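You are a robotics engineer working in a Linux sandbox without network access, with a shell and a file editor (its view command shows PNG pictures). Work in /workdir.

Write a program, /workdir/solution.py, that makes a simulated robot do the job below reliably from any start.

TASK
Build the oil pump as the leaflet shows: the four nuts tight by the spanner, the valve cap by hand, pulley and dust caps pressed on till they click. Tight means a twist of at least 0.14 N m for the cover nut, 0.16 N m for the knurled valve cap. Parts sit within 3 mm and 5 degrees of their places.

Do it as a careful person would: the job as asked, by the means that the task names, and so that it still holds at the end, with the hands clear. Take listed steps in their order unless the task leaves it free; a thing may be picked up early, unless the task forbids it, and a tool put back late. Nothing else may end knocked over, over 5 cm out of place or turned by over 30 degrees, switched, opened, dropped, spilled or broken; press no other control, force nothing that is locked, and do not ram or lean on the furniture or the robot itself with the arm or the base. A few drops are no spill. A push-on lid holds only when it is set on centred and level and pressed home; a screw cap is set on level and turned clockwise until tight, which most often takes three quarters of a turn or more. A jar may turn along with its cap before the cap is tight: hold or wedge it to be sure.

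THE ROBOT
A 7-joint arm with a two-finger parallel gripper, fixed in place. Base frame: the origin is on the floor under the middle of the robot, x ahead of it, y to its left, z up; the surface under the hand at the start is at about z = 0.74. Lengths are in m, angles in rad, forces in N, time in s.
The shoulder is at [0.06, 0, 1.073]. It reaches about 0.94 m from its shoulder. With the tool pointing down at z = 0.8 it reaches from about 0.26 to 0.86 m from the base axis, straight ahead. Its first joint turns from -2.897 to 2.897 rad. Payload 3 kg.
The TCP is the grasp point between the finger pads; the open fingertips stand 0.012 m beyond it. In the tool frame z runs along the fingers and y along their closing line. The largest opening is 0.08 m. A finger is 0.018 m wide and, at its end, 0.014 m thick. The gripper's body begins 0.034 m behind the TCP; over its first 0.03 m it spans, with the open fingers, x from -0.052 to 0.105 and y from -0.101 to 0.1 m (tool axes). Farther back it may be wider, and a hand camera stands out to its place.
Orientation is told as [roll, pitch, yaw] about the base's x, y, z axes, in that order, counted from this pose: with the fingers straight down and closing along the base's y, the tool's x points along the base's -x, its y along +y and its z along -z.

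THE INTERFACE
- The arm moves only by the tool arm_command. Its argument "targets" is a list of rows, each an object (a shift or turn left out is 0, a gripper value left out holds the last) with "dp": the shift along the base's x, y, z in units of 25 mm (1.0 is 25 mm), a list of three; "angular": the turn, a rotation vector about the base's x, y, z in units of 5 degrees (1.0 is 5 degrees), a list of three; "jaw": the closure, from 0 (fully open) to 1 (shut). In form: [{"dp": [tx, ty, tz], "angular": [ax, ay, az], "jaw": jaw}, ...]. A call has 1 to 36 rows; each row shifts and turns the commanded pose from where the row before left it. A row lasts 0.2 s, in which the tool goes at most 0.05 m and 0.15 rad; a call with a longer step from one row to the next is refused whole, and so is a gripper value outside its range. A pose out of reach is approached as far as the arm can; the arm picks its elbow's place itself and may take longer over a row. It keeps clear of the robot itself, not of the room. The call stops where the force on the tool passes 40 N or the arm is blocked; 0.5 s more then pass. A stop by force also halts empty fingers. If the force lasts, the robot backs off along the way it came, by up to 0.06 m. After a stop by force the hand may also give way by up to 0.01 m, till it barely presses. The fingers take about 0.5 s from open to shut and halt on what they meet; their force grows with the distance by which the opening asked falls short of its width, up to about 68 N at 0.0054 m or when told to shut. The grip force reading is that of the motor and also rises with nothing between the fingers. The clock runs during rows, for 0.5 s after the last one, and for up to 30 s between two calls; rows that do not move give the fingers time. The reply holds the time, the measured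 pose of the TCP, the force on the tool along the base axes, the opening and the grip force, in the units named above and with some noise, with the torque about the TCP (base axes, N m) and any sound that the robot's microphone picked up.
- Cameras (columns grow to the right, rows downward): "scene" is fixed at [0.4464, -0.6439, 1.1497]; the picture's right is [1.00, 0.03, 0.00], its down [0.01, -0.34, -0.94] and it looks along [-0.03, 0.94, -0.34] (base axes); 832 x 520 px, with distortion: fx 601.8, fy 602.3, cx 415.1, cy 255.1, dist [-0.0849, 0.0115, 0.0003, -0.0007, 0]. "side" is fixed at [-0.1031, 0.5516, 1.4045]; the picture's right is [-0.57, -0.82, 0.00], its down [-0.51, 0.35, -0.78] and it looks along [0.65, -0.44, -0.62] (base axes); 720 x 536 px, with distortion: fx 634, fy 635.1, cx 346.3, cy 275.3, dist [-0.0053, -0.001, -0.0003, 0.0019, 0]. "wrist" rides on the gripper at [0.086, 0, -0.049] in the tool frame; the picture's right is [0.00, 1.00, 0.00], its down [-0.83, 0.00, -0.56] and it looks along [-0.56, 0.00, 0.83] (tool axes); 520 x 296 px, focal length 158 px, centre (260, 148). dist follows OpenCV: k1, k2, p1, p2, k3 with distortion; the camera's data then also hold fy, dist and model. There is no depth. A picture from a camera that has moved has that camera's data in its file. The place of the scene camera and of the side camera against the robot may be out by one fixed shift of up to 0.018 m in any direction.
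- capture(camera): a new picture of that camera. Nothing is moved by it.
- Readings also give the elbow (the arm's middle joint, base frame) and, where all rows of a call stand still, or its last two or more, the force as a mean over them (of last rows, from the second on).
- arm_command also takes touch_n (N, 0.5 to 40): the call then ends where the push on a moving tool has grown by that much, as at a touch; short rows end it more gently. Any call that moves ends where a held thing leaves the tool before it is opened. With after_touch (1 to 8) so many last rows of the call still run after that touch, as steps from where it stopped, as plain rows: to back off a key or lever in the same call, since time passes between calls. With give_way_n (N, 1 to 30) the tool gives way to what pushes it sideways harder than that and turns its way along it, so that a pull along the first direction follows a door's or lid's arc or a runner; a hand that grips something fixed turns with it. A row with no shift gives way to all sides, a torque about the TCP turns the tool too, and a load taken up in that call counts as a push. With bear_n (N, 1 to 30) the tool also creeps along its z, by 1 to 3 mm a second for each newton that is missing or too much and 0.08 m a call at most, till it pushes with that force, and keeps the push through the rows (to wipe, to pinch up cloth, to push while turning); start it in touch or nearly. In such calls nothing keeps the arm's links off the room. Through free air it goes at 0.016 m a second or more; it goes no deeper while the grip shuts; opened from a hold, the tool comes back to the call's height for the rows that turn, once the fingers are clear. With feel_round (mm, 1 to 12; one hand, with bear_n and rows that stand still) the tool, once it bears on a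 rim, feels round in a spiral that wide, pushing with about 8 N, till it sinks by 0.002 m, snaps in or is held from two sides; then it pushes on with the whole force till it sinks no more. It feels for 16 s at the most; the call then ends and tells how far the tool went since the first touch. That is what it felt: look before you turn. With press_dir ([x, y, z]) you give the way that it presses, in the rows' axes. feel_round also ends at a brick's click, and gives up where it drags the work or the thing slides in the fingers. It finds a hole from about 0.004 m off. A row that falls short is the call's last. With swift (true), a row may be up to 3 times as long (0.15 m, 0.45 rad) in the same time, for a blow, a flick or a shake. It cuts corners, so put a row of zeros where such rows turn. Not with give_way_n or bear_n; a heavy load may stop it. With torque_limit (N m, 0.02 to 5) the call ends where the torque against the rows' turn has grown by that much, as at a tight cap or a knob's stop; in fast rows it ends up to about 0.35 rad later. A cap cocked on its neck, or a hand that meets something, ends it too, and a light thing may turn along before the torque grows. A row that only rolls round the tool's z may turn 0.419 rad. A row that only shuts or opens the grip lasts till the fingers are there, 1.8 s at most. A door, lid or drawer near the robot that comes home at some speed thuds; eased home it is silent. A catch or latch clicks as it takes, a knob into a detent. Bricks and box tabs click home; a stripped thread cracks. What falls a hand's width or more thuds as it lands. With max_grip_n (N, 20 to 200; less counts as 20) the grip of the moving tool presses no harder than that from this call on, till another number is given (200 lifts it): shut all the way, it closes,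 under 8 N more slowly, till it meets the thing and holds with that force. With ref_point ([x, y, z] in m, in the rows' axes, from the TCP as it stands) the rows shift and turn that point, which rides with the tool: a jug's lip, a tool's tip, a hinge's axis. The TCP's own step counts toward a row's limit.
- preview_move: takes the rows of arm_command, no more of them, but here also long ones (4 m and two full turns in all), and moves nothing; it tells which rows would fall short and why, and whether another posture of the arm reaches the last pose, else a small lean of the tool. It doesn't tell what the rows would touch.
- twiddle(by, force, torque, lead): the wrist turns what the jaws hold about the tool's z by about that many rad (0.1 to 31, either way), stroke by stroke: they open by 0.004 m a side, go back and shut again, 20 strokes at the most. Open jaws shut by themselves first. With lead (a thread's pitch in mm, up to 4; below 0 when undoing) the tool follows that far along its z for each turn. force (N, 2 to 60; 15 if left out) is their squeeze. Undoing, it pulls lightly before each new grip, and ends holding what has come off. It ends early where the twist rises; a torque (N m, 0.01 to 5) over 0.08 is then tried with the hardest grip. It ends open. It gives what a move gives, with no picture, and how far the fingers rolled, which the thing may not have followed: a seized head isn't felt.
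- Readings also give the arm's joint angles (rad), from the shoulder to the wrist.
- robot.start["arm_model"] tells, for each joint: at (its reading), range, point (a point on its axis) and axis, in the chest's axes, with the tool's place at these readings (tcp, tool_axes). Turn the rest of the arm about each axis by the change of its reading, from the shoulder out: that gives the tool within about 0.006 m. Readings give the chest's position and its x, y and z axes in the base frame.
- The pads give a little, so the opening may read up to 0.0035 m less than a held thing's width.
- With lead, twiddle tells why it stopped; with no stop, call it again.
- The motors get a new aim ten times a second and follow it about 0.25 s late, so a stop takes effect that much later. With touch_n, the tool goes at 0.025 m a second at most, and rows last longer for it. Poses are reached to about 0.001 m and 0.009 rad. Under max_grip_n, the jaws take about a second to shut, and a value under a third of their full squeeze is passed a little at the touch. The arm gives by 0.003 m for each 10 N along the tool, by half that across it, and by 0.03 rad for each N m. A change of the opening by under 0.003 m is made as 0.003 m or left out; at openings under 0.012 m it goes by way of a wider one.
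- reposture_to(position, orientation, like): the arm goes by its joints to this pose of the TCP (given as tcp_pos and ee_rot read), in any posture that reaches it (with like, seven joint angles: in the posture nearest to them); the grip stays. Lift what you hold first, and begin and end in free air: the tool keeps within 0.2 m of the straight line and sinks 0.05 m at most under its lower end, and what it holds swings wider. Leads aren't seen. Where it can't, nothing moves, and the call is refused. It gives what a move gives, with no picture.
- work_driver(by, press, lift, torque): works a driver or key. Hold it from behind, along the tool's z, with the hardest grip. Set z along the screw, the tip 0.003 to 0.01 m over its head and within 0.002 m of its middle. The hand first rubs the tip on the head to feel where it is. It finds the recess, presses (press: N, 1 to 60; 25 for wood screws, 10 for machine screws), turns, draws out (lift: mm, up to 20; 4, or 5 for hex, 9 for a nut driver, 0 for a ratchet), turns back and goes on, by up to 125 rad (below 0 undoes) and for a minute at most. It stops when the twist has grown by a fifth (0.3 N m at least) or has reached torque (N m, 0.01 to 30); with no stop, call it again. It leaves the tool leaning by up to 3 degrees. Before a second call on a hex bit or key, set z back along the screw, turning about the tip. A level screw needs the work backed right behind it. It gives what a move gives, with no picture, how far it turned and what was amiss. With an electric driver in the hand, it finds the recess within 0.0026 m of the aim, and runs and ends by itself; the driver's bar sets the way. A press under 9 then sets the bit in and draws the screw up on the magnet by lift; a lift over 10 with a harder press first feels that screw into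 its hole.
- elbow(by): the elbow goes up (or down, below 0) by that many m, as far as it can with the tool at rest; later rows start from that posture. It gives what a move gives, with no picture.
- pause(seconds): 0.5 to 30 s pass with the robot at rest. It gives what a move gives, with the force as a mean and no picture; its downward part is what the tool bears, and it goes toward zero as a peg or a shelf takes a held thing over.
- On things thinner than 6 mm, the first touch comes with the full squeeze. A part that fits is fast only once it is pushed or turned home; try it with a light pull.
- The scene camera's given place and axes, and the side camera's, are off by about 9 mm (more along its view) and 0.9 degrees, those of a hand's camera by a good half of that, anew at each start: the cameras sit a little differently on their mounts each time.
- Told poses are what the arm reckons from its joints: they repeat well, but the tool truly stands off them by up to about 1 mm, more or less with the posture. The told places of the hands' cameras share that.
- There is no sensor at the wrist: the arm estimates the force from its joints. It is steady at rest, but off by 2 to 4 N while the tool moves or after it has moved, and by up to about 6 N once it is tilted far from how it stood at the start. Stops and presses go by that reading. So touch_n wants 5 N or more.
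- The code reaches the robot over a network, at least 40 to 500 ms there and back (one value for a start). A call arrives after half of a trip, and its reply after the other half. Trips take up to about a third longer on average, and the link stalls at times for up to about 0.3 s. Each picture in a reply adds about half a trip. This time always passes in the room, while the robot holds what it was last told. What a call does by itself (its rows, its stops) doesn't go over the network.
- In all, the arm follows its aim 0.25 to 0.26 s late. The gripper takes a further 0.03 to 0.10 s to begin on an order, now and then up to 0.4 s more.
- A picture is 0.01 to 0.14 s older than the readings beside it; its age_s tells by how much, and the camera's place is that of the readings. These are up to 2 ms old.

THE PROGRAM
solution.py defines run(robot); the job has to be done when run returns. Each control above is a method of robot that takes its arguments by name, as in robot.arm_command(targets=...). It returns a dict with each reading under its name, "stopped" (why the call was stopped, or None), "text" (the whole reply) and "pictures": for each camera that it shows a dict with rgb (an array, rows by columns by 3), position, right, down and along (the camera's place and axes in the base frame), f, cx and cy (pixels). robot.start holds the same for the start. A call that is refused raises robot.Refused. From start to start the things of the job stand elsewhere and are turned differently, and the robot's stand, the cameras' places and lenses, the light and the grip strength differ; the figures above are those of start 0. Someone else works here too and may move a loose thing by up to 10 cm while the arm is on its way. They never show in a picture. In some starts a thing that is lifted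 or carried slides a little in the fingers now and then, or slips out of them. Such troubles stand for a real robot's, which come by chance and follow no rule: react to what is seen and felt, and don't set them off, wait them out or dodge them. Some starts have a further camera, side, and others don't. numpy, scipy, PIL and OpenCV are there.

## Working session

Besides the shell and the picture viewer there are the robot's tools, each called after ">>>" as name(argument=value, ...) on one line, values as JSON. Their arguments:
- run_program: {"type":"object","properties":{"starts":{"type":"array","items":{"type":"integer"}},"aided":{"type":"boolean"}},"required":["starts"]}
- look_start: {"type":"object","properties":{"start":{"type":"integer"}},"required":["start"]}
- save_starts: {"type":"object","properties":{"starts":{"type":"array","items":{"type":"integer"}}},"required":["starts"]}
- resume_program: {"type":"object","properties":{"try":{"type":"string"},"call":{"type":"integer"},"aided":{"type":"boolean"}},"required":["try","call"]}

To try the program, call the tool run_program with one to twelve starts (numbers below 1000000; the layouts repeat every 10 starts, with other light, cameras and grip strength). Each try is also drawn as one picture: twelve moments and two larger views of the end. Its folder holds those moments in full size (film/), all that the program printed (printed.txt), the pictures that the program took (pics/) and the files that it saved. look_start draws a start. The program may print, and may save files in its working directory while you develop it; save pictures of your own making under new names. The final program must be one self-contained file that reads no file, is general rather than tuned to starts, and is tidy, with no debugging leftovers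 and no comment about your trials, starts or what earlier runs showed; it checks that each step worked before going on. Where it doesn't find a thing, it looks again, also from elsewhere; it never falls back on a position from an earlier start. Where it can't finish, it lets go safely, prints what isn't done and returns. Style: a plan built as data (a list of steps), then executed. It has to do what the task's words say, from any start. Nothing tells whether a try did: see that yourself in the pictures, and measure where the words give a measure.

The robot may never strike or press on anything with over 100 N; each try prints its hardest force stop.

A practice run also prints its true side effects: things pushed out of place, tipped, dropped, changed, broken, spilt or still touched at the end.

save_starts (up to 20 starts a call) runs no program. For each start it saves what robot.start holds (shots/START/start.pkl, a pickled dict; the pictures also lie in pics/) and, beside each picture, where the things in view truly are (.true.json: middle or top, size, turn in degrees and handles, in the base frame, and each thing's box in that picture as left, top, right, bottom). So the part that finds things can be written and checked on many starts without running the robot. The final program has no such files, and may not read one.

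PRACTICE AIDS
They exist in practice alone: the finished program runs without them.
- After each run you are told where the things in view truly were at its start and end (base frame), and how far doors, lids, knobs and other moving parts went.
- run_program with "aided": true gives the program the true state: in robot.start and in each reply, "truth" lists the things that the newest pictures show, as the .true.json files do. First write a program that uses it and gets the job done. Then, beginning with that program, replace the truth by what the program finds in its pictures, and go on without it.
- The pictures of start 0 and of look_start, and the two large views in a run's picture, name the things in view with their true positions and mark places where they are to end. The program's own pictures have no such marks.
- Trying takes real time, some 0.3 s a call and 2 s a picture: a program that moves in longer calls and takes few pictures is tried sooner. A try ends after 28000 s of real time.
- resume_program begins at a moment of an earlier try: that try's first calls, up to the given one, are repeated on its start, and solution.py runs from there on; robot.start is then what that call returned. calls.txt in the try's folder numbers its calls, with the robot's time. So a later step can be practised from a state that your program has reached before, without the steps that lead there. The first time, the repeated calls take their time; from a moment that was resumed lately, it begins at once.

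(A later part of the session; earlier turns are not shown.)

```bash
cd /workdir && cat src/a_geometry.py src/b_shapes.py
```

```text
"""Builds the oil pump with the wrist camera as the only eye.

Lengths are in mm and angles in rad. Poses are 4 x 4 matrices in the base frame. The hand frame
sits at the TCP with z up the fingers, y along their closing line and the camera on its -x side.
The pump frame sits on the bench under the gear bores, +x toward the valve, the ports at -y.
"""
from dataclasses import dataclass, field
from itertools import product

import cv2
import numpy as np
from scipy.ndimage import maximum_filter1d
from scipy.spatial.transform import Rotation

BENCH = 740.0
SHOULDER = np.array([60.0, 0.0, 1073.0])
rad = np.radians


class Trouble(Exception):
    """A step did not come out as it should."""


# ---------------------------------------------------------------- poses

def frame(x=0.0, y=0.0, z=0.0, yaw=0.0):
    c, s = np.cos(yaw), np.sin(yaw)
    return np.array([[c, -s, 0, x], [s, c, 0, y], [0, 0, 1, z], [0, 0, 0, 1.0]])


def turned(x=0.0, y=0.0, z=0.0):
    pose = np.eye(4)
    pose[:3, :3] = Rotation.from_rotvec([x, y, z]).as_matrix()
    return pose


def inverse(pose):
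    out = np.eye(4)
    out[:3, :3] = pose[:3, :3].T
    out[:3, 3] = -pose[:3, 3] @ pose[:3, :3]
    return out


def carry(pose, points):
    return np.asarray(points, float) @ pose[:3, :3].T + pose[:3, 3]


def wrap(angle, period=2 * np.pi):
    return (angle + period / 2) % period - period / 2


def yaw_of(pose):
    return np.arctan2(pose[1, 0] - pose[0, 1], pose[0, 0] + pose[1, 1])


def tilt_of(pose):
    return np.arccos(np.clip(pose[2, 2], -1, 1))


def turn_between(a, b):
    return Rotation.from_matrix(b[:3, :3] @ a[:3, :3].T).as_rotvec()


def apart(a, b):
    """Level distance between two poses."""
    return np.hypot(*(a[:2, 3] - b[:2, 3]))


def at_height(pose, z):
    return frame(z=z - pose[2, 3]) @ pose


# ---------------------------------------------------------------- what the things look like

def span(a, b, spacing):
    return np.linspace(a, b, int(np.ceil(abs(b - a) / spacing)) + 1)


def grid(xs, ys, zs):
    return np.stack(np.meshgrid(xs, ys, zs), -1).reshape(-1, 3)


def thinned(points, most):
    return points[::1 + len(points) // most]


def ring(r, z, x=0.0, y=0.0, arc=(0, 360)):
    """Points on a level circle, each with its tangent."""
    angle = rad(arc[1] - arc[0])
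    n = int(np.clip(angle * r / 2.2, 2 * angle, 5 * angle))
    a = rad(arc[0]) + (np.arange(n) + 0.5) * angle / n
    return np.c_[x + r * np.cos(a), y + r * np.sin(a), np.full(n, z), -np.sin(a), np.cos(a), 0 * a]


def line(a, b, z, spacing=5.0):
    a, b = np.array(a, float), np.array(b, float)
    length = np.linalg.norm(b - a)
    n = max(1, round(length / spacing))
    points = a + (b - a) * (np.arange(n)[:, None] + 0.5) / n
    return np.c_[points, np.full(n, z), np.tile(np.r_[(b - a) / length, 0], (n, 1))]


def rectangle(hx, hy, corner, z, x=0.0, y=0.0, spacing=5.0):
    ax, ay = hx - corner, hy - corner
    return np.vstack([line((x - ax, y + s * hy), (x + ax, y + s * hy), z, spacing) for s in (-1, 1)]
                     + [line((x + s * hx, y - ay), (x + s * hx, y + ay), z, spacing) for s in (-1, 1)])


def moved(pose, edges):
    return np.c_[carry(pose, edges[:, :3]), edges[:, 3:] @ pose[:3, :3].T]


def around(edges, count):
    return np.vstack([moved(frame(yaw=k * 2 * np.pi / count), edges) for k in range(count)])


def box(x, y, z0, z1, hx, hy, corner=0.0):
    return x, y, z0, z1, hx, hy, corner


def rod(r, z0, z1, x=0.0, y=0.0):
    return box(x, y, z0, z1, r, r, r)


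def box_gap(points, x, y, z0, z1, hx, hy, corner):
    """How far points are from a box, below zero inside. Heights are surer, so they count threefold."""
    dx, dy = abs(points[..., 0] - x) - (hx - corner), abs(points[..., 1] - y) - (hy - corner)
    level = np.hypot(np.maximum(dx, 0), np.maximum(dy, 0)) + np.minimum(np.maximum(dx, dy), 0) - corner
    return np.maximum(level, 3 * np.maximum(z0 - points[..., 2], points[..., 2] - z1))


@dataclass(eq=False)
class Shape:
    """A kind of thing, standing upright on its origin."""
    name: str
    solids: list                # upright boxes with rounded corners
    edges: list                 # edges that show in a picture
    paint: list                 # (colour, points that have it)
    period: float = 0.0         # the turn after which it looks the same; 0 if it is round
    usual: float = 0.85         # how well its edges and colours match in a plain view
    perch: float = 0.0          # its height over a board where it has a hole or rests there
    holes: list = ()
    even: bool = False          # whether it is the same upside down

    def __post_init__(self):
        self.edges = np.vstack(self.edges)
        x, y, _, top, hx, hy, corner = np.array(self.solids, float).T
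        self.height = top.max()
        self.radius = (np.hypot(abs(x) + hx - corner, abs(y) + hy - corner) + corner).max()
        self.flat = self.radius > 30
        self.rims, self.skin = self.girths(999), self.girths(3)
        self.corners = grid(*np.c_[self.rims.min(0), self.rims.max(0)])
        inside = grid(*[span(a + 1, b - 1, 2.5) for a, b in zip(self.rims.min(0), self.rims.max(0))]) if self.radius < 100 else self.rims
        self.core = thinned(np.random.default_rng(0).permutation(inside[self.gap(inside) < -0.9]), 80)
        self.flank = np.vstack([ring(hx - 1.5, z) for _, _, z0, z1, hx, _, _ in self.solids
                                for z in span(z0 + 3, z1 - 3, 12)])

    def girths(self, spacing):
        """Points round its solids, at levels that far apart at the most."""
        return np.vstack([(ring(r, z, x, y) if r == hx else rectangle(hx, hy, 0, z, x, y))[:, :3]
                          for x, y, z0, z1, hx, hy, r in self.solids for z in span(z0, z1, spacing)])

    def gap(self, points):
        nearest = np.min([box_gap(points, *solid) for solid in self.solids], 0)
        return np.max([nearest] + [-box_gap(points, *hole) for hole in self.holes], 0)

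    def resting(self, turn):
        """Its pose when so turned, with its middle over the origin and its lowest point at height 0."""
        pose = turn @ frame(z=-self.height / 2)
        return frame(z=-carry(pose, self.rims)[:, 2].min()) @ pose

    def outline(self, eye):
        """The edges, with the sides and feet of the round middle parts as they show from an eye."""
        edges, distance = [self.edges], np.hypot(*eye[:2])
        for x, y, z0, z1, hx, _, r in self.solids:
            if x == y == 0 and r == hx and distance > r + 0.3 * abs(eye[2] - z1):
                z = span(z0 + 2, z1 - 2, 3)
                for a in np.arctan2(eye[1], eye[0]) + np.arccos(r / distance) * np.array([-1, 1]):
                    edges.append(np.c_[np.outer(z * 0 + r, [np.cos(a), np.sin(a)]), z, 0 * z, 0 * z, z * 0 + 1])
                edges.append(ring(r, z0 + 0.5))
        return np.vstack(edges)


@dataclass(eq=False)
class Thing:
    shape: Shape
    pose: np.ndarray
    score: float = 0.0
    askew: bool = False         # whether it is anything but upright at a known height

    @property
    def middle(self):
        return carry(self.pose, [0, 0, self.shape.height / 2])

    @property
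    def top(self):
        return carry(self.pose, self.shape.rims)[:, 2].max()

    def same(self, other):
        return self.shape is other.shape and np.linalg.norm(self.middle - other.middle) < 2

    def edges(self, eye):
        return moved(self.pose, self.shape.outline(carry(inverse(self.pose), eye)))

    def paint(self):
        flank = [self.shape.flank] if tilt_of(self.pose) > 0.6 and not self.shape.flat else []
        return [(colour, carry(self.pose, np.vstack([points] + flank)[:, :3])) for colour, points in self.shape.paint]

    def gap(self, points):
        return self.shape.gap(carry(inverse(self.pose), points).astype(np.float32))


def gaps(points, things, most=10.0):
    """The gap from each point to the bench or the nearest of the things, up to a limit."""
    nearest = np.minimum(3 * (points[..., 2] - BENCH), most)
    x, y, z = np.moveaxis(points, -1, 0).copy()
    if not x.size:
        return nearest
    west, east, south, north = x.min(), x.max(), y.min(), y.max()
    for thing in things:
        (a, b), reach = thing.pose[:2, 3].tolist(), thing.shape.radius + thing.shape.height + most
        if west - reach < a < east + reach and south - reach < b < north + reach:
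            corners = carry(thing.pose, thing.shape.corners)
            low, high = corners.min(0) - most, corners.max(0) + most
            close = (x > low[0]) & (x < high[0]) & (y > low[1]) & (y < high[1]) & (z < high[2])
            if close.any():
                nearest[close] = np.minimum(nearest[close], thing.gap(points[close]))
    return nearest


AREA = (15, -10, 410, 220)      # middle and half size of the bench's part that is searched, in the pump frame
PLATE_TOP, BOARD_TOP = 10, 14
PUMP_LEVELS = (22, 32, 40, 47, 53, 61, 74, 82, 104)
LEAFLET_LEAN = rad(25)
STUDS = [(42, 19), (-42, -19), (-42, 19), (42, -19)]
VALVE = (81.7, 0)
PORTS = [(22, -50.2), (-22, -50.2)]


def flange(z):
    return ([rectangle(54, 29, 9, z)] + [ring(4.7, z, x, y) for x, y in STUDS]
            + [ring(4.4, z, x) for x in (-42, 42)])


def pocket(z):
    return [ring(18.1, z, 15, arc=(-120, 120)), ring(18.1, z, -15, arc=(60, 300))]


def gear(name, top, end):
    tooth = [line((13, s * 2), (17.4, s * 0.9), 32.7, 2.2) for s in (-1, 1)]
    tooth += [ring(12, 32.7, arc=(0, 30)), ring(17.6, 32.7, arc=(-15, 15))]
    return Shape(name, [rod(6, 0, top), rod(17, 13, 32.5)], [around(np.vstack(tooth), 12), ring(end, top - 1)],
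                 [('grey', ring(9.5, 33)), ('grey', ring(2, top))], rad(30), 0.42, -10, even=top < 50)


def board(name, hx, hy):
    return Shape(name, [box(0, 0, 0, 14, hx, hy, 4)], [rectangle(hx, hy, 8, 14, spacing=12)],
                 [('wood', rectangle(hx - 7, hy - 7, 0, 14, spacing=40))], np.pi)


PUMP = Shape(
    'pump',
    [box(14, -10, 0, 10, 100, 62, 6), box(0, 0, 10, 40, 54, 29, 8), box(0, -45, 10, 22, 37.8, 17),
     box(62, 0, 10, 32, 12, 10), rod(14, 10, 44, *VALVE), rod(9.5, 44, 53, *VALVE)]
    + [rod(4, 40, 83, *p) for p in STUDS] + [rod(9.5, 22, 29, *p) for p in PORTS] + [rod(6, 29, 38, *p) for p in PORTS]
    + [rod(7.5, 10, 16, x, y) for x in (-74, 102) for y in (-60, 40)],
    [rectangle(100, 62, 8, 10, 14, -10, 8), rectangle(54, 29.1, 9, 40), ring(6.65, 53, *VALVE), ring(9.4, 53, *VALVE),
     line((-37, -61.8), (37, -61.8), 22)] + [line((x, -61), (x, -33), 22) for x in (-37.8, 37.8)]
    + [ring(9.1, 40, x) for x in (-15, 15)] + [ring(4.05, 40, x) for x in (-42, 42)]
    + [ring(3.75, 38, *p) for p in PORTS] + [ring(2.95, 83, *p) for p in STUDS],
    [('blue', rectangle(7, 9, 0, 22, 0, -48)), ('grey', rectangle(30, 19, 0, 40, spacing=15))], 2 * np.pi, 0.75,
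    holes=[rod(6.7, 20, 99, *VALVE), rod(9.2, 22, 99, -15), rod(9.2, 22, 99, 15)])
WIDE_BOARD = board('wide board', 115, 160)
NARROW_BOARD = board('narrow board', 100, 160)
LEAFLET = Shape('leaflet', [box(0, 40, 0, 300, 600, 40)], [line((-200, 0), (200, 0), 0, 12)],
                [('paper', line((-200, 6), (200, 6), 0, 40))], 2 * np.pi)
BUSH = Shape('bush', [rod(9, 0, 18)], [ring(9, 16.9), ring(6.5, 17.3)], [('bronze', ring(7.7, 18))], even=True)
DOWEL = Shape('dowel', [rod(4, 0, 42)], [ring(3.9, 41)], [('grey', ring(1.5, 42))], usual=0.73, perch=-10, even=True)
CHAMBER = Shape('chamber', [box(0, 0, 0, 20, 54, 29, 8)], flange(20) + pocket(20),
                [('grey', rectangle(30, 24, 22, 20))], np.pi, holes=[box(0, 0, -9, 99, 32, 12, 12)])
LONG_GEAR = gear('long gear', 78, 5)
SHORT_GEAR = gear('short gear', 46, 6)
GASKET = Shape('gasket', [box(0, 0, 0, 2, 54, 29, 8)], flange(1.7) + pocket(1.7),
               [('copper', rectangle(30, 24, 22, 2))], np.pi, perch=12, holes=CHAMBER.holes)
COVER = Shape('cover', [box(0, 0, 0, 12, 54, 29, 8), rod(14, 12, 21, -15), rod(11.7, 12, 17.5, 15)],
              flange(12) + [ring(14, 21, -15), ring(11.3, 21, -15), ring(11.7, 16, 15)],
              [('blue', rectangle(30, 24, 22, 12))], 2 * np.pi)
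NUT = Shape('nut', [rod(7.2, 0, 11)], [around(line((6.5, -3), (6.5, 3), 10.6, 2), 6), ring(4, 11)],
            [('grey', ring(5.4, 11))], rad(60), 0.72, even=True)
PISTON = Shape('piston', [rod(6, 0, 16)], [ring(5.9, 14.7)], [('grey', ring(3, 16))], usual=0.74, even=True)
SPRING = Shape('spring', [rod(6, 0, 23)], [ring(5.8, 22), ring(3.5, 22.7)], [('green', ring(4.7, 23))],
               usual=0.72, even=True)
VALVE_CAP = Shape('valve cap', [rod(13.4, 0, 17)], [ring(12.6, 16.6), ring(9.5, 0)], [('brass', ring(8, 17))], usual=0.68)
SEAL = Shape('seal', [rod(11, 0, 10)], [ring(11, 9.2), ring(6.4, 9.5)], [('black', ring(8.7, 10))],
             usual=0.7, even=True)
PULLEY = Shape('pulley', [rod(22, 0, 16)], [ring(22, 15.6), ring(5.1, 16)], [('grey', ring(14, 16))])
DUST_CAP = Shape('dust cap', [rod(9, 0, 14.5)], [ring(9, 13.8), ring(6.2, 0)], [('red', ring(5, 14.5))], usual=0.9)

# The spanner's origin is under the middle of its shank, its open jaw at +x.
JAW = frame(62.85, 2.45, 4, rad(15))
SPANNER = Shape(
    'spanner', [box(-14, 0, 2, 6, 66, 6.5), rod(10.3, 0, 8.7, -88), rod(14.9, 1.5, 6.5, 61.3, 2)],
    [ring(7.24, 8.7, -88), ring(10.24, 8.7, -88, arc=(45, 315)),
     ring(14.85, 6.5, 61.3, 1.98, (55, 140)), ring(14.85, 6.5, 61.3, 1.98, (-135, -25))]
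    + [line((-74, s * 5.9), (44, s * 7.1), 5) for s in (-1, 1)]
    + [moved(JAW, line((-3, s * 6.8), (9, s * 6.8), 2.5, 2)) for s in (-1, 1)],
    [('grey', line((-70, 0), (50, 0), 6, 10))], 2 * np.pi, perch=10)
```

```bash
cd /workdir && cat src/c_eye.py src/d_arm.py
```

```text
# ---------------------------------------------------------------- seeing

MOUNT = frame(-86, 0, 49) @ turned(y=-np.arcsin(0.5623)) @ frame(yaw=np.pi / 2) @ turned(x=np.pi)

# Each colour as the logs of red/green, blue/green and green, and the spread of each.
COLOURS = {
    'grey': ((0.0, 0.0, 0.0), (0.2, 0.22, 9)),
    'paper': ((0.0, 0.0, 1.0), (0.25, 0.25, 0.6)),
    'black': ((0.0, -0.05, -3.0), (0.4, 0.4, 0.7)),
    'wood': ((0.55, -0.8, 0.0), (0.2, 0.3, 9)),
    'blue': ((-1.7, 1.2, 0.0), (1.0, 0.5, 9)),
    'copper': ((1.2, -1.1, 0.0), (0.35, 0.5, 9)),
    'bronze': ((0.78, -1.15, 0.0), (0.35, 0.5, 9)),
    'brass': ((0.45, -1.7, 0.0), (0.25, 0.55, 9)),
    'red': ((2.7, -0.25, 0.0), (0.9, 0.5, 9)),
    'green': ((-1.4, -0.95, 0.0), (0.5, 0.35, 9)),
}
OPPONENT = np.array([[0.2, 0.2, 0.2], [1, -1, 0], [0, -1, 1]], np.float32)


def likeness(colour, rgb):
    """How much linear RGB values look like a colour, from 0 to 1."""
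    mean, spread = np.array(COLOURS[colour], np.float32)
    logs = np.log(np.maximum(rgb, 0) + 0.01) @ np.array([[1, 0, 0], [-1, -1, 1], [0, 1, 0]], np.float32)
    return 1 / (1 + ((((logs - mean) / spread) ** 2).sum(-1) / 2) ** 2)


def edge_field(rgb):
    """Edge direction as a complex number of twice its angle, near 1 in size at any clear edge."""
    image = cv2.transform(rgb, OPPONENT)
    gx, gy = cv2.Sobel(image, -1, 1, 0, scale=1 / 8), cv2.Sobel(image, -1, 0, 1, scale=1 / 8)
    add = np.ones((1, 3), np.float32)
    xx, yy, xy = (cv2.transform(product, add) for product in (gx * gx, gy * gy, gx * gy))
    floor = (0.03 * cv2.blur(rgb[..., 1], (5, 5)) + 0.004) ** 2
    return (yy - xx - 2j * xy) / (xx + yy + floor)


def finger_blocks(width):
    """Corners of convex blocks that make up the two fingers."""
    outlines = [[(0, -12), (14.5, -12), (14.5, 5.5), (0, 5.5)], [(8, 5.5), (15.5, 5.5), (26, 21), (17, 21)],
                [(11, 21), (26, 21), (26, 34), (11, 34)]]
    return [np.array([(x, side * (width / 2 + y), z) for x in (-9, 9) for y, z in outline])
            for side in (-1, 1) for outline in outlines]


def in_line(eye, points, things):
    """Which points have none of the things between them and the eye."""
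    ray = eye - points
    ray /= np.linalg.norm(ray, axis=1, keepdims=True)
    marks = points[:, None] + ray[:, None] * np.r_[2.5:12:1.5, 12:90:3][:, None]
    return (gaps(marks, things, 0.0) > -0.4).all(1)


@dataclass(eq=False)
class Eye:
    """The wrist camera: its place on the hand and its response to a grey thing."""
    mount: np.ndarray = field(default_factory=MOUNT.copy)
    white: np.ndarray = field(default_factory=lambda: np.ones(3, np.float32))


class View:
    """One picture, with the hand's pose and the known things at the time."""

    def __init__(self, eye, picture, hand, width, things=()):
        self.eye, self.hand, self.width, self.things = eye, hand, width, things
        self.lens = np.array([[picture['f'], 0, picture['cx'] - 0.5], [0, picture['f'], picture['cy'] - 0.5], [0, 0, 1]])
        self.picture = picture['rgb']
        self.change = np.ones(self.picture.shape[:2], np.float32)   # 0 where an earlier view showed the same
        self.develop()

    def develop(self):
        self.rgb = (self.picture.astype(np.float32) / 128) ** 2.2 / self.eye.white
        self.field = edge_field(self.rgb)
        self.clear = np.zeros(self.rgb.shape[:2], np.uint8)
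        self.clear[3:-3, 3:-3] = 1
        body = np.array([(x, y, 34) for x in (-20, 20) for y in (-100, 100)])
        for block in finger_blocks(self.width) + [body]:
            hull = cv2.convexHull(self.project(carry(self.hand, block)).round().astype(np.int32))
            cv2.fillConvexPoly(self.clear, hull, 0)
            cv2.polylines(self.clear, [hull], True, 0, 4)

    @property
    def camera(self):
        return self.hand @ self.eye.mount

    def project(self, points):
        p = carry(inverse(self.camera), points) @ self.lens.T
        return p[..., :2] / np.maximum(p[..., 2:], 1)

    def compare(self, earlier):
        """Notes what has changed since a view from the same place. Where known things came or went, that stays open."""
        here, there = (view.lens @ (inverse(view.camera) @ frame(z=BENCH + 15))[:3, [0, 1, 3]] for view in (self, earlier))
        before, clear = (cv2.warpPerspective(image, here @ np.linalg.inv(there), self.clear.shape[::-1])
                         for image in (earlier.rgb, earlier.clear))
        self.clear = self.clear & cv2.erode(clear, None)
        now, before = (np.log(cv2.GaussianBlur(image, (0, 0), 0.6) + 0.02) for image in (self.rgb, before))
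        gain = now - before - np.median((now - before)[self.clear > 0], 0)
        light = gain.mean(-1)
        amount = np.maximum(2 * light, -0.7 * light) + 3.3 * np.linalg.norm(gain - light[..., None], axis=-1)
        blur = cv2.morphologyEx(before, cv2.MORPH_GRADIENT, np.ones((3, 3))).max(-1)
        self.change = np.clip(1.6 * amount / (1 + 1.2 * blur) - 0.25, 0, 1)
        for thing in self.things + earlier.things:
            if not (any(map(thing.same, self.things)) and any(map(thing.same, earlier.things))):
                hull = cv2.convexHull(self.project(carry(thing.pose, thing.shape.rims)).round().astype(np.int32))
                self.change[cv2.dilate(cv2.fillConvexPoly(np.zeros_like(self.clear), hull, 1), None, iterations=2) > 0] = 0.6
        return self

    def sees(self, points, others=()):
        """Which points are in the picture and not behind the fingers or the given things."""
        rows, columns = self.clear.shape
        u, v = np.clip(self.project(points).round(), 0, [columns - 1, rows - 1]).astype(int).T
        return (self.clear[v, u] > 0) & in_line(self.camera[:3, 3], points, others)

    def edges(self, thing, others=()):
        """The thing's visible edge points, their pixels and the edges' directions in the picture."""
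        edges = thing.edges(self.camera[:3, 3])
        edges = edges[self.sees(edges[:, :3], [thing, *others])]
        pixels = self.project(edges[:, :3])
        along = self.project(edges[:, :3] + 0.1 * edges[:, 3:]) - pixels
        return edges[:, :3], pixels, along / (np.linalg.norm(along, axis=1, keepdims=True) + 1e-9)

    def shows(self, thing, others):
        """Whether a thing is near enough and open enough to be judged."""
        x, y, z = self.camera[:3, 3] - thing.middle
        near = np.linalg.norm([x, y, z]) < 230 and np.hypot(x, y) < 1.4 * z
        return near and self.sees(carry(thing.pose, thing.shape.edges[:, :3]), others).mean() > 0.6

    def nearest_edge(self, pixels, along, reach):
        """How far across the strongest nearby edge lies from each pixel, and how much to trust it."""
        steps = np.arange(-reach - 1, reach + 1.01, 0.5)
        across = along[:, ::-1] * [-1, 1]
        profile = sum(sample(self.rgb, (pixels + k * along)[:, None] + across[:, None] * steps[:, None])
                      for k in (-0.7, 0, 0.7)) @ OPPONENT.T / 3
        slope = np.linalg.norm(profile[:, 2:] - profile[:, :-2], axis=-1)
        left, middle, right, steps = slope[:, :-2], slope[:, 1:-1], slope[:, 2:], steps[2:-2]
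        peak = np.where((middle > left) & (middle >= right), middle * np.exp(-0.5 * (steps / reach) ** 2), 0)
        best = np.arange(len(pixels)), peak.argmax(1)
        left, middle, right = left[best], middle[best], right[best]
        offset = steps[best[1]] + 0.25 * (left - right) / np.minimum(left - 2 * middle + right, -1e-9)
        contrast = middle / (profile[..., 0].mean(1) + 0.05)
        return np.where(peak[best] > 0, offset, 0), np.where(peak[best] > 0, np.clip(contrast * 6 - 0.2, 0, 1), 0)


def sample(image, pixels):
    pixels = pixels.astype(np.float32)
    return cv2.remap(image, pixels[..., 0], pixels[..., 1], cv2.INTER_CUBIC, borderMode=cv2.BORDER_REPLICATE)


def fit(views, thing, leeway, others=(), reaches=(3, 2, 1.5), axes=np.eye(4), mount_leeway=None):
    """Moves a thing, and the camera's mount if it has leeway, till its edges lie on those in the views.

    A leeway holds the likely error of the three shifts and the three turns.
    """
    spread = np.r_[leeway, np.zeros(6) if mount_leeway is None else mount_leeway]
    eye, total = views[0].eye, np.zeros(12)
    for reach in reaches:
        rows, misses, trusts = [], [], []
        for view in views:
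            points, pixels, along = view.edges(thing, others)
            if not len(points):
                continue
            miss, trust = view.nearest_edge(pixels, along, reach)
            across, p = along[:, ::-1] * [-1, 1], carry(inverse(view.camera), points)
            slope = np.c_[across, -(across * p[:, :2]).sum(1) / p[:, 2]] * view.lens[0, 0] / p[:, 2:]
            push = slope @ view.camera[:3, :3].T
            lever = np.cross(points - thing.pose[:3, 3], push)
            rows.append(np.c_[push @ axes[:3, :3], lever @ axes[:3, :3], -slope, -np.cross(p, slope)] * spread)
            misses.append(miss)
            trusts.append(trust)
        if not rows:
            break
        rows, misses, trusts = np.vstack(rows), np.concatenate(misses), np.concatenate(trusts)
        step = np.zeros(12)
        for _ in range(6):
            weight = trusts / (1 + ((misses - rows @ step) / (0.3 * reach)) ** 2) / 0.7 ** 2
            step = np.linalg.solve(rows.T @ (rows * weight[:, None]) + np.eye(12), rows.T @ (weight * misses) - total)
        total += step
        step *= spread
        place = thing.pose[:3, 3] + axes[:3, :3] @ step[:3]
        thing.pose = turned(*axes[:3, :3] @ step[3:6]) @ thing.pose
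        thing.pose[:3, 3] = place
        eye.mount = eye.mount @ frame(*step[6:9]) @ turned(*step[9:])
    thing.score = judge(views, thing, others)
    return thing


def best_fit(views, guesses, leeway, others=(), **options):
    """The best of the fits from the most promising guesses."""
    guesses = sorted(guesses, key=lambda thing: -judge(views, thing, others))[:6]
    return max((fit(views, thing, leeway, others, (4, 3, 2, 1.5), **options) for thing in guesses),
               key=lambda thing: thing.score)


def judge(views, thing, others=()):
    """How well the views bear out a thing by its edges and its colours, about 1 if it is there."""
    agreement, seen = 0.0, 0.0
    paint = np.zeros((len(thing.shape.paint), 2))
    for view in views:
        points, pixels, along = view.edges(thing, others)
        u, v = pixels.round().astype(int).T
        weight = (100 / np.linalg.norm(thing.pose[:3, 3] - view.camera[:3, 3])) ** 3
        agreement += weight * (view.field[v, u] * (along[:, 0] - 1j * along[:, 1]) ** 2).real.sum()
        seen += weight * len(points)
        for tally, (colour, points) in zip(paint, thing.paint()):
            u, v = view.project(points[view.sees(points, [thing, *others])]).round().astype(int).T
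            tally += weight * likeness(colour, view.rgb[v, u]).sum(), weight * len(u)
    if not seen:
        return 0.0
    colours = np.prod((paint[:, 0] + 1e-3) / (paint[:, 1] + 2e-3))
    return max(agreement / seen, 0) * np.sqrt(colours) / thing.shape.usual


def evidence(views, thing, others):
    """A fitted thing's score, weighted by how much of it shows."""
    return thing.score * np.sqrt(sum(len(view.edges(thing, others)[0]) for view in views))


def novelty(views, thing, others=()):
    """The share of a thing that lies where the views have changed."""
    points, shares = carry(thing.pose, thing.shape.core), [[0.0] * 10]
    for view in views:
        u, v = view.project(points[view.sees(points, others)]).round().astype(int).T
        shares.append(view.change[v, u])
    return np.concatenate(shares).mean()


def balance(views, pump):
    """Takes the pump's bare top for grey."""
    samples = []
    for view in views:
        points = carry(pump.pose, pump.shape.paint[1][1][:, :3])
        u, v = view.project(points[view.sees(points, [pump])]).round().astype(int).T
        samples.append(view.rgb[v, u] * view.eye.white)
    samples = np.vstack(samples)
    samples = samples[samples.max(1) <= max(3.5, np.percentile(samples.max(1), 20))]
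    grey = np.median(samples / samples[:, 1:2], 0) * np.median(samples[:, 1])
    views[0].eye.white = (grey / 0.6).astype(np.float32)
    for view in views:
        view.develop()


class Map:
    """A patch of the bench seen from straight above, at any height, merged from several views."""

    def __init__(self, views, centre, half_x, half_y, step, margin=130):
        self.views, self.step, self.layers = views, step, {}
        self.pad = int(margin / step)
        self.size = np.array([2 * int(half / step) + 1 for half in (half_x, half_y)])
        self.corner = frame(*centre[:2, 3], 0, yaw_of(centre)) @ frame(*-(self.size // 2) * step)

    def layer(self, z):
        """Edge directions and colours as they would be if everything lay at height z."""
        z = 2 * round(z / 2)
        if z not in self.layers:
            columns, rows = self.size + 2 * self.pad
            edges, rgb = np.zeros((rows, columns), np.complex64), np.zeros((rows, columns, 3), np.float32)
            changes, total = np.zeros((rows, columns), np.float32), np.full((rows, columns), 1e-3, np.float32)
            origin = self.corner @ frame(-self.pad * self.step, -self.pad * self.step, z)
            for view in self.views:
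                eye = carry(inverse(origin), view.camera[:3, 3]) / self.step
                low = np.maximum(eye[:2] - 1.4 * eye[2], 0).astype(int)
                high = np.minimum(eye[:2] + 1.4 * eye[2], [columns, rows]).astype(int)
                if (high - low).min() < 8:
                    continue
                plane = inverse(view.camera) @ origin @ frame(*low * self.step)
                warp = view.lens @ (plane[:3, [0, 1, 3]] * [self.step, self.step, 1])
                image, clear, change = (cv2.warpPerspective(source, warp, tuple((high - low).tolist()),
                                                            flags=cv2.INTER_LINEAR | cv2.WARP_INVERSE_MAP)
                                        for source in (view.rgb, view.clear, view.change))
                patch = np.s_[low[1]:high[1], low[0]:high[0]]
                y, x = np.ogrid[patch]
                slant = ((x - eye[0]) ** 2 + (y - eye[1]) ** 2) / eye[2] ** 2
                weight = (clear * np.maximum(1 - slant / 1.96, 0) ** 2).astype(np.float32)
                edges[patch] += weight * edge_field(image)
                rgb[patch] += weight[..., None] * image
                changes[patch] += weight * change
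                total[patch] += weight
            self.layers[z] = {'edges': edges / total, 'rgb': rgb / total[..., None], 'change': changes / total}
        return self.layers[z]

    def shifted(self, name, x, y, z):
        layer = self.layer(z)
        if name not in layer:
            layer[name] = likeness(name, layer['rgb'])
        i, j = self.pad + round(y / self.step), self.pad + round(x / self.step)
        return layer[name][i:i + self.size[1], j:j + self.size[0]]

    def search(self, shape, poses, count):
        """The best places for a shape, held in any of the given poses about each point of the map."""
        best, choice = np.zeros(self.size[::-1], np.float32), np.zeros(self.size[::-1], int)
        for k, pose in enumerate(poses):
            edges, paint = from_above(Thing(shape, pose))
            score = sum(self.shifted('edges', x, y, z) * complex(tx, -ty) ** 2 for x, y, z, tx, ty, _ in edges.tolist())
            score = np.maximum(score.real, 0) / len(edges)
            for colour, points in paint:
                score *= np.sqrt(sum(self.shifted(colour, *point) for point in points.tolist()) / len(points))
            core = carry(pose, shape.core[:12])
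            score *= (sum(self.shifted('change', *point) for point in core.tolist()) / len(core)) ** 2
            choice[score > best] = k
            best = np.maximum(best, score)
        found = []
        for _ in range(count):
            _, score, _, (j, i) = cv2.minMaxLoc(best)
            found.append(Thing(shape, self.corner @ frame(j * self.step, i * self.step) @ poses[choice[i, j]], score))
            cv2.circle(best, (j, i), int(min(shape.radius, 25) / self.step) + 1, 0, -1)
        return found


def from_above(thing):
    """Some of the edge points and painted points of a thing that show from straight above."""
    eye = thing.middle + [0, 0, 1000]
    edges, paint = thing.edges(eye), thing.paint()
    if tilt_of(thing.pose) > 0.6:
        edges = edges[in_line(eye, edges[:, :3], [thing])]
        paint = [(colour, points[in_line(eye, points, [thing])]) for colour, points in paint]
    return (thinned(edges, 40 if tilt_of(thing.pose) > 0.01 else 100),
            [(colour, thinned(points, 9)) for colour, points in paint])


def stances(shape, height, step, tilt=0.0):
    """Poses with a tilt at a height, turned so finely that no edge moves by much over a step."""
    def turns(period, radius):
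        return np.linspace(0, period, int(np.ceil(period * min(radius, 70) / (2 * step))) or 1, endpoint=False)

    if shape.flat or not tilt:
        found = [frame(yaw=way) @ turned(y=tilt) @ frame(yaw=spin - way)
                 for way in turns(2 * np.pi, 20 * tilt) for spin in turns(shape.period, shape.radius)]
    else:
        found = [frame(yaw=way) @ turned(y=tilt)
                 for way in turns(2 * np.pi, max(shape.radius, shape.height / 2) * np.sin(tilt))]
    return [frame(z=height) @ shape.resting(turn) for turn in found]


# ---------------------------------------------------------------- moving

def bearing(pose):
    return np.arctan2(pose[1, 3] - SHOULDER[1], pose[0, 3] - SHOULDER[0])


def wrist(pose):
    """How far the last joint stands from the middle of its range."""
    return wrap(yaw_of(pose) - bearing(pose) - np.pi / 4)


def stretch(pose):
    """Distance from the shoulder to the wrist, which is 719 with the arm straight."""
    x, y, z = carry(inverse(pose), SHOULDER)
    return np.hypot(np.hypot(x, y) - 88, z - 207)


def within_reach(pose, nearest=310):
    """The pose, drawn toward the robot or pushed from it as far as is needed."""
    out = np.array([np.cos(bearing(pose)), np.sin(bearing(pose)), 0])
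    while stretch(pose) > 690:
        pose = frame(*-5 * out) @ pose
    while np.hypot(*pose[:2, 3]) < nearest:
        pose = frame(*5 * out) @ pose
    return pose


def between(a, b, step, turn):
    """Evenly spaced poses from a to b that turn the way the wrist can."""
    spin = wrist(b) - wrist(a) + wrap(bearing(b) - bearing(a))
    lean_a, lean_b = (turn_between(np.eye(4), frame(yaw=-yaw_of(pose)) @ pose) for pose in (a, b))
    shift = b[:3, 3] - a[:3, 3]
    count = int(np.ceil(max(1, np.linalg.norm(shift) / step, np.hypot(spin, np.linalg.norm(lean_b - lean_a)) / turn)))
    return [frame(*a[:3, 3] + k * shift, yaw_of(a) + k * spin) @ turned(*lean_a + k * (lean_b - lean_a))
            for k in np.arange(1, count + 1) / count]


def strain(pose):
    """How awkward a pose is for the arm: 0 if it is easy, infinite if it is out of reach."""
    turn, reach, tilt = abs(wrist(pose)), stretch(pose), tilt_of(pose)
    if turn > rad(155) or reach > 712 or tilt > rad(66) or np.hypot(*pose[:2, 3]) < 270:
        return np.inf
    return 2 * (turn / rad(155)) ** 6 + max(reach - 690, 0) / 8 + max(220 - reach, 0) / 25 + (tilt / rad(24)) ** 2


class Arm:
    """Sends poses as rows and keeps track of the pose that the robot aims at."""

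    def __init__(self, robot):
        self.robot, self.sounds = robot, []
        self.least_width = -np.inf      # under this opening the fingers have lost their load
        self.note(robot.start)
        self.aim = self.pose.copy()

    def note(self, reply):
        self.reply = reply
        self.pose = frame(*np.multiply(reply['tcp_pos'], 1000))
        self.pose[:3, :3] = Rotation.from_euler('xyz', reply['ee_rot']).as_matrix()
        self.width = reply['gripper_width'] * 1000
        self.force = np.array(reply.get('mean force', reply['contact_force']))
        self.torque = np.array(reply['torque'])
        self.stopped = reply.get('stopped') or next((key for key in reply if key.startswith('out of reach')), '')
        if reply.get('heard'):
            self.sounds.append(str(reply['heard']))

    @property
    def height(self):
        return self.pose[2, 3]

    def go(self, *goals, width=None, step=45.0, turn=0.14, rest=0, loaded=False, **options):
        """Sets the fingers, goes through the goals and tells whether it got there without a stop."""
        path = [self.aim] * (1 if width is None else 2)
        for goal in goals:
            path += between(path[-1], goal, step, turn)
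        path += [path[-1]] * rest
        rows = [{'dp': ((b[:3, 3] - a[:3, 3]) / 25).tolist(), 'angular': (turn_between(a, b) / rad(5)).tolist()}
                for a, b in zip(path, path[1:])]
        if width is not None:
            rows[0]['jaw'] = float(1 - min(width, 80) / 80)
        for first in range(0, len(rows), 36):
            self.note(self.robot.arm_command(targets=rows[first:first + 36], **options))
            if self.stopped:
                break
        self.aim = path[-1].copy()
        if self.stopped or 'bear_n' in options:
            self.aim = self.pose.copy()
        elif not loaded:
            self.trust_reading()
        if 'left the tool' in self.stopped and self.least_width > 0:
            self.least_width = np.inf
        if self.width < self.least_width:
            raise Trouble('the part has slipped out of the fingers')
        return not self.stopped

    def trust_reading(self):
        """The robot's own aim creeps under load, so ours is drawn toward the pose that it reads."""
        shift, turn = self.pose[:3, 3] - self.aim[:3, 3], turn_between(self.aim, self.pose)
        place = self.aim[:3, 3] + shift * max(0.3, 1 - 0.7 / (np.linalg.norm(shift) + 1e-9))
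        self.aim = turned(*turn * max(0.3, 1 - 0.007 / (np.linalg.norm(turn) + 1e-9))) @ self.aim
        self.aim[:3, 3] = place

    def settle(self, goal, tolerance=0.3):
        """Gets rid of the last error in free air; each small hop frees the joints from their friction."""
        self.go(goal, step=15, rest=1)
        for _ in range(3):
            if apart(self.pose, goal) < tolerance and np.linalg.norm(turn_between(self.pose, goal)) < 0.007:
                return
            self.trust_reading()
            self.go(frame(z=6) @ goal, goal, rest=1)

    def rise(self, by, **options):
        return self.go(frame(z=by) @ self.aim, step=20, **options)

    def bear(self, force, rest=8, **options):
        self.go(rest=rest, bear_n=force, press_dir=[0, 0, -1], **options)
        self.aim[2, 3] -= 0.3 * max(self.force[2], 0)

    def straighten(self):
        """Unfolds an arm that is stuck or whose elbow has strayed, so that the joints have their whole range."""
        if 'out of reach' in self.stopped:
            self.go(frame(*np.multiply(15, [np.cos(bearing(self.aim)), np.sin(bearing(self.aim))])) @ self.aim)
        elif abs(self.reply['joint angles'][2]) < 0.5:
            return
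        self.go(within_reach(at_height(self.aim, max(self.aim[2, 3], BENCH + 220)), 420))
        try:
            self.note(self.robot.reposture_to(
                position=(self.aim[:3, 3] / 1000).tolist(),
                orientation=Rotation.from_matrix(self.aim[:3, :3]).as_euler('xyz').tolist(),
                like=[bearing(self.aim), 0.0, 0.0, 2.2, 0.0, 0.7, -wrist(self.aim) - np.pi / 4]))
        except self.robot.Refused:
            pass
```

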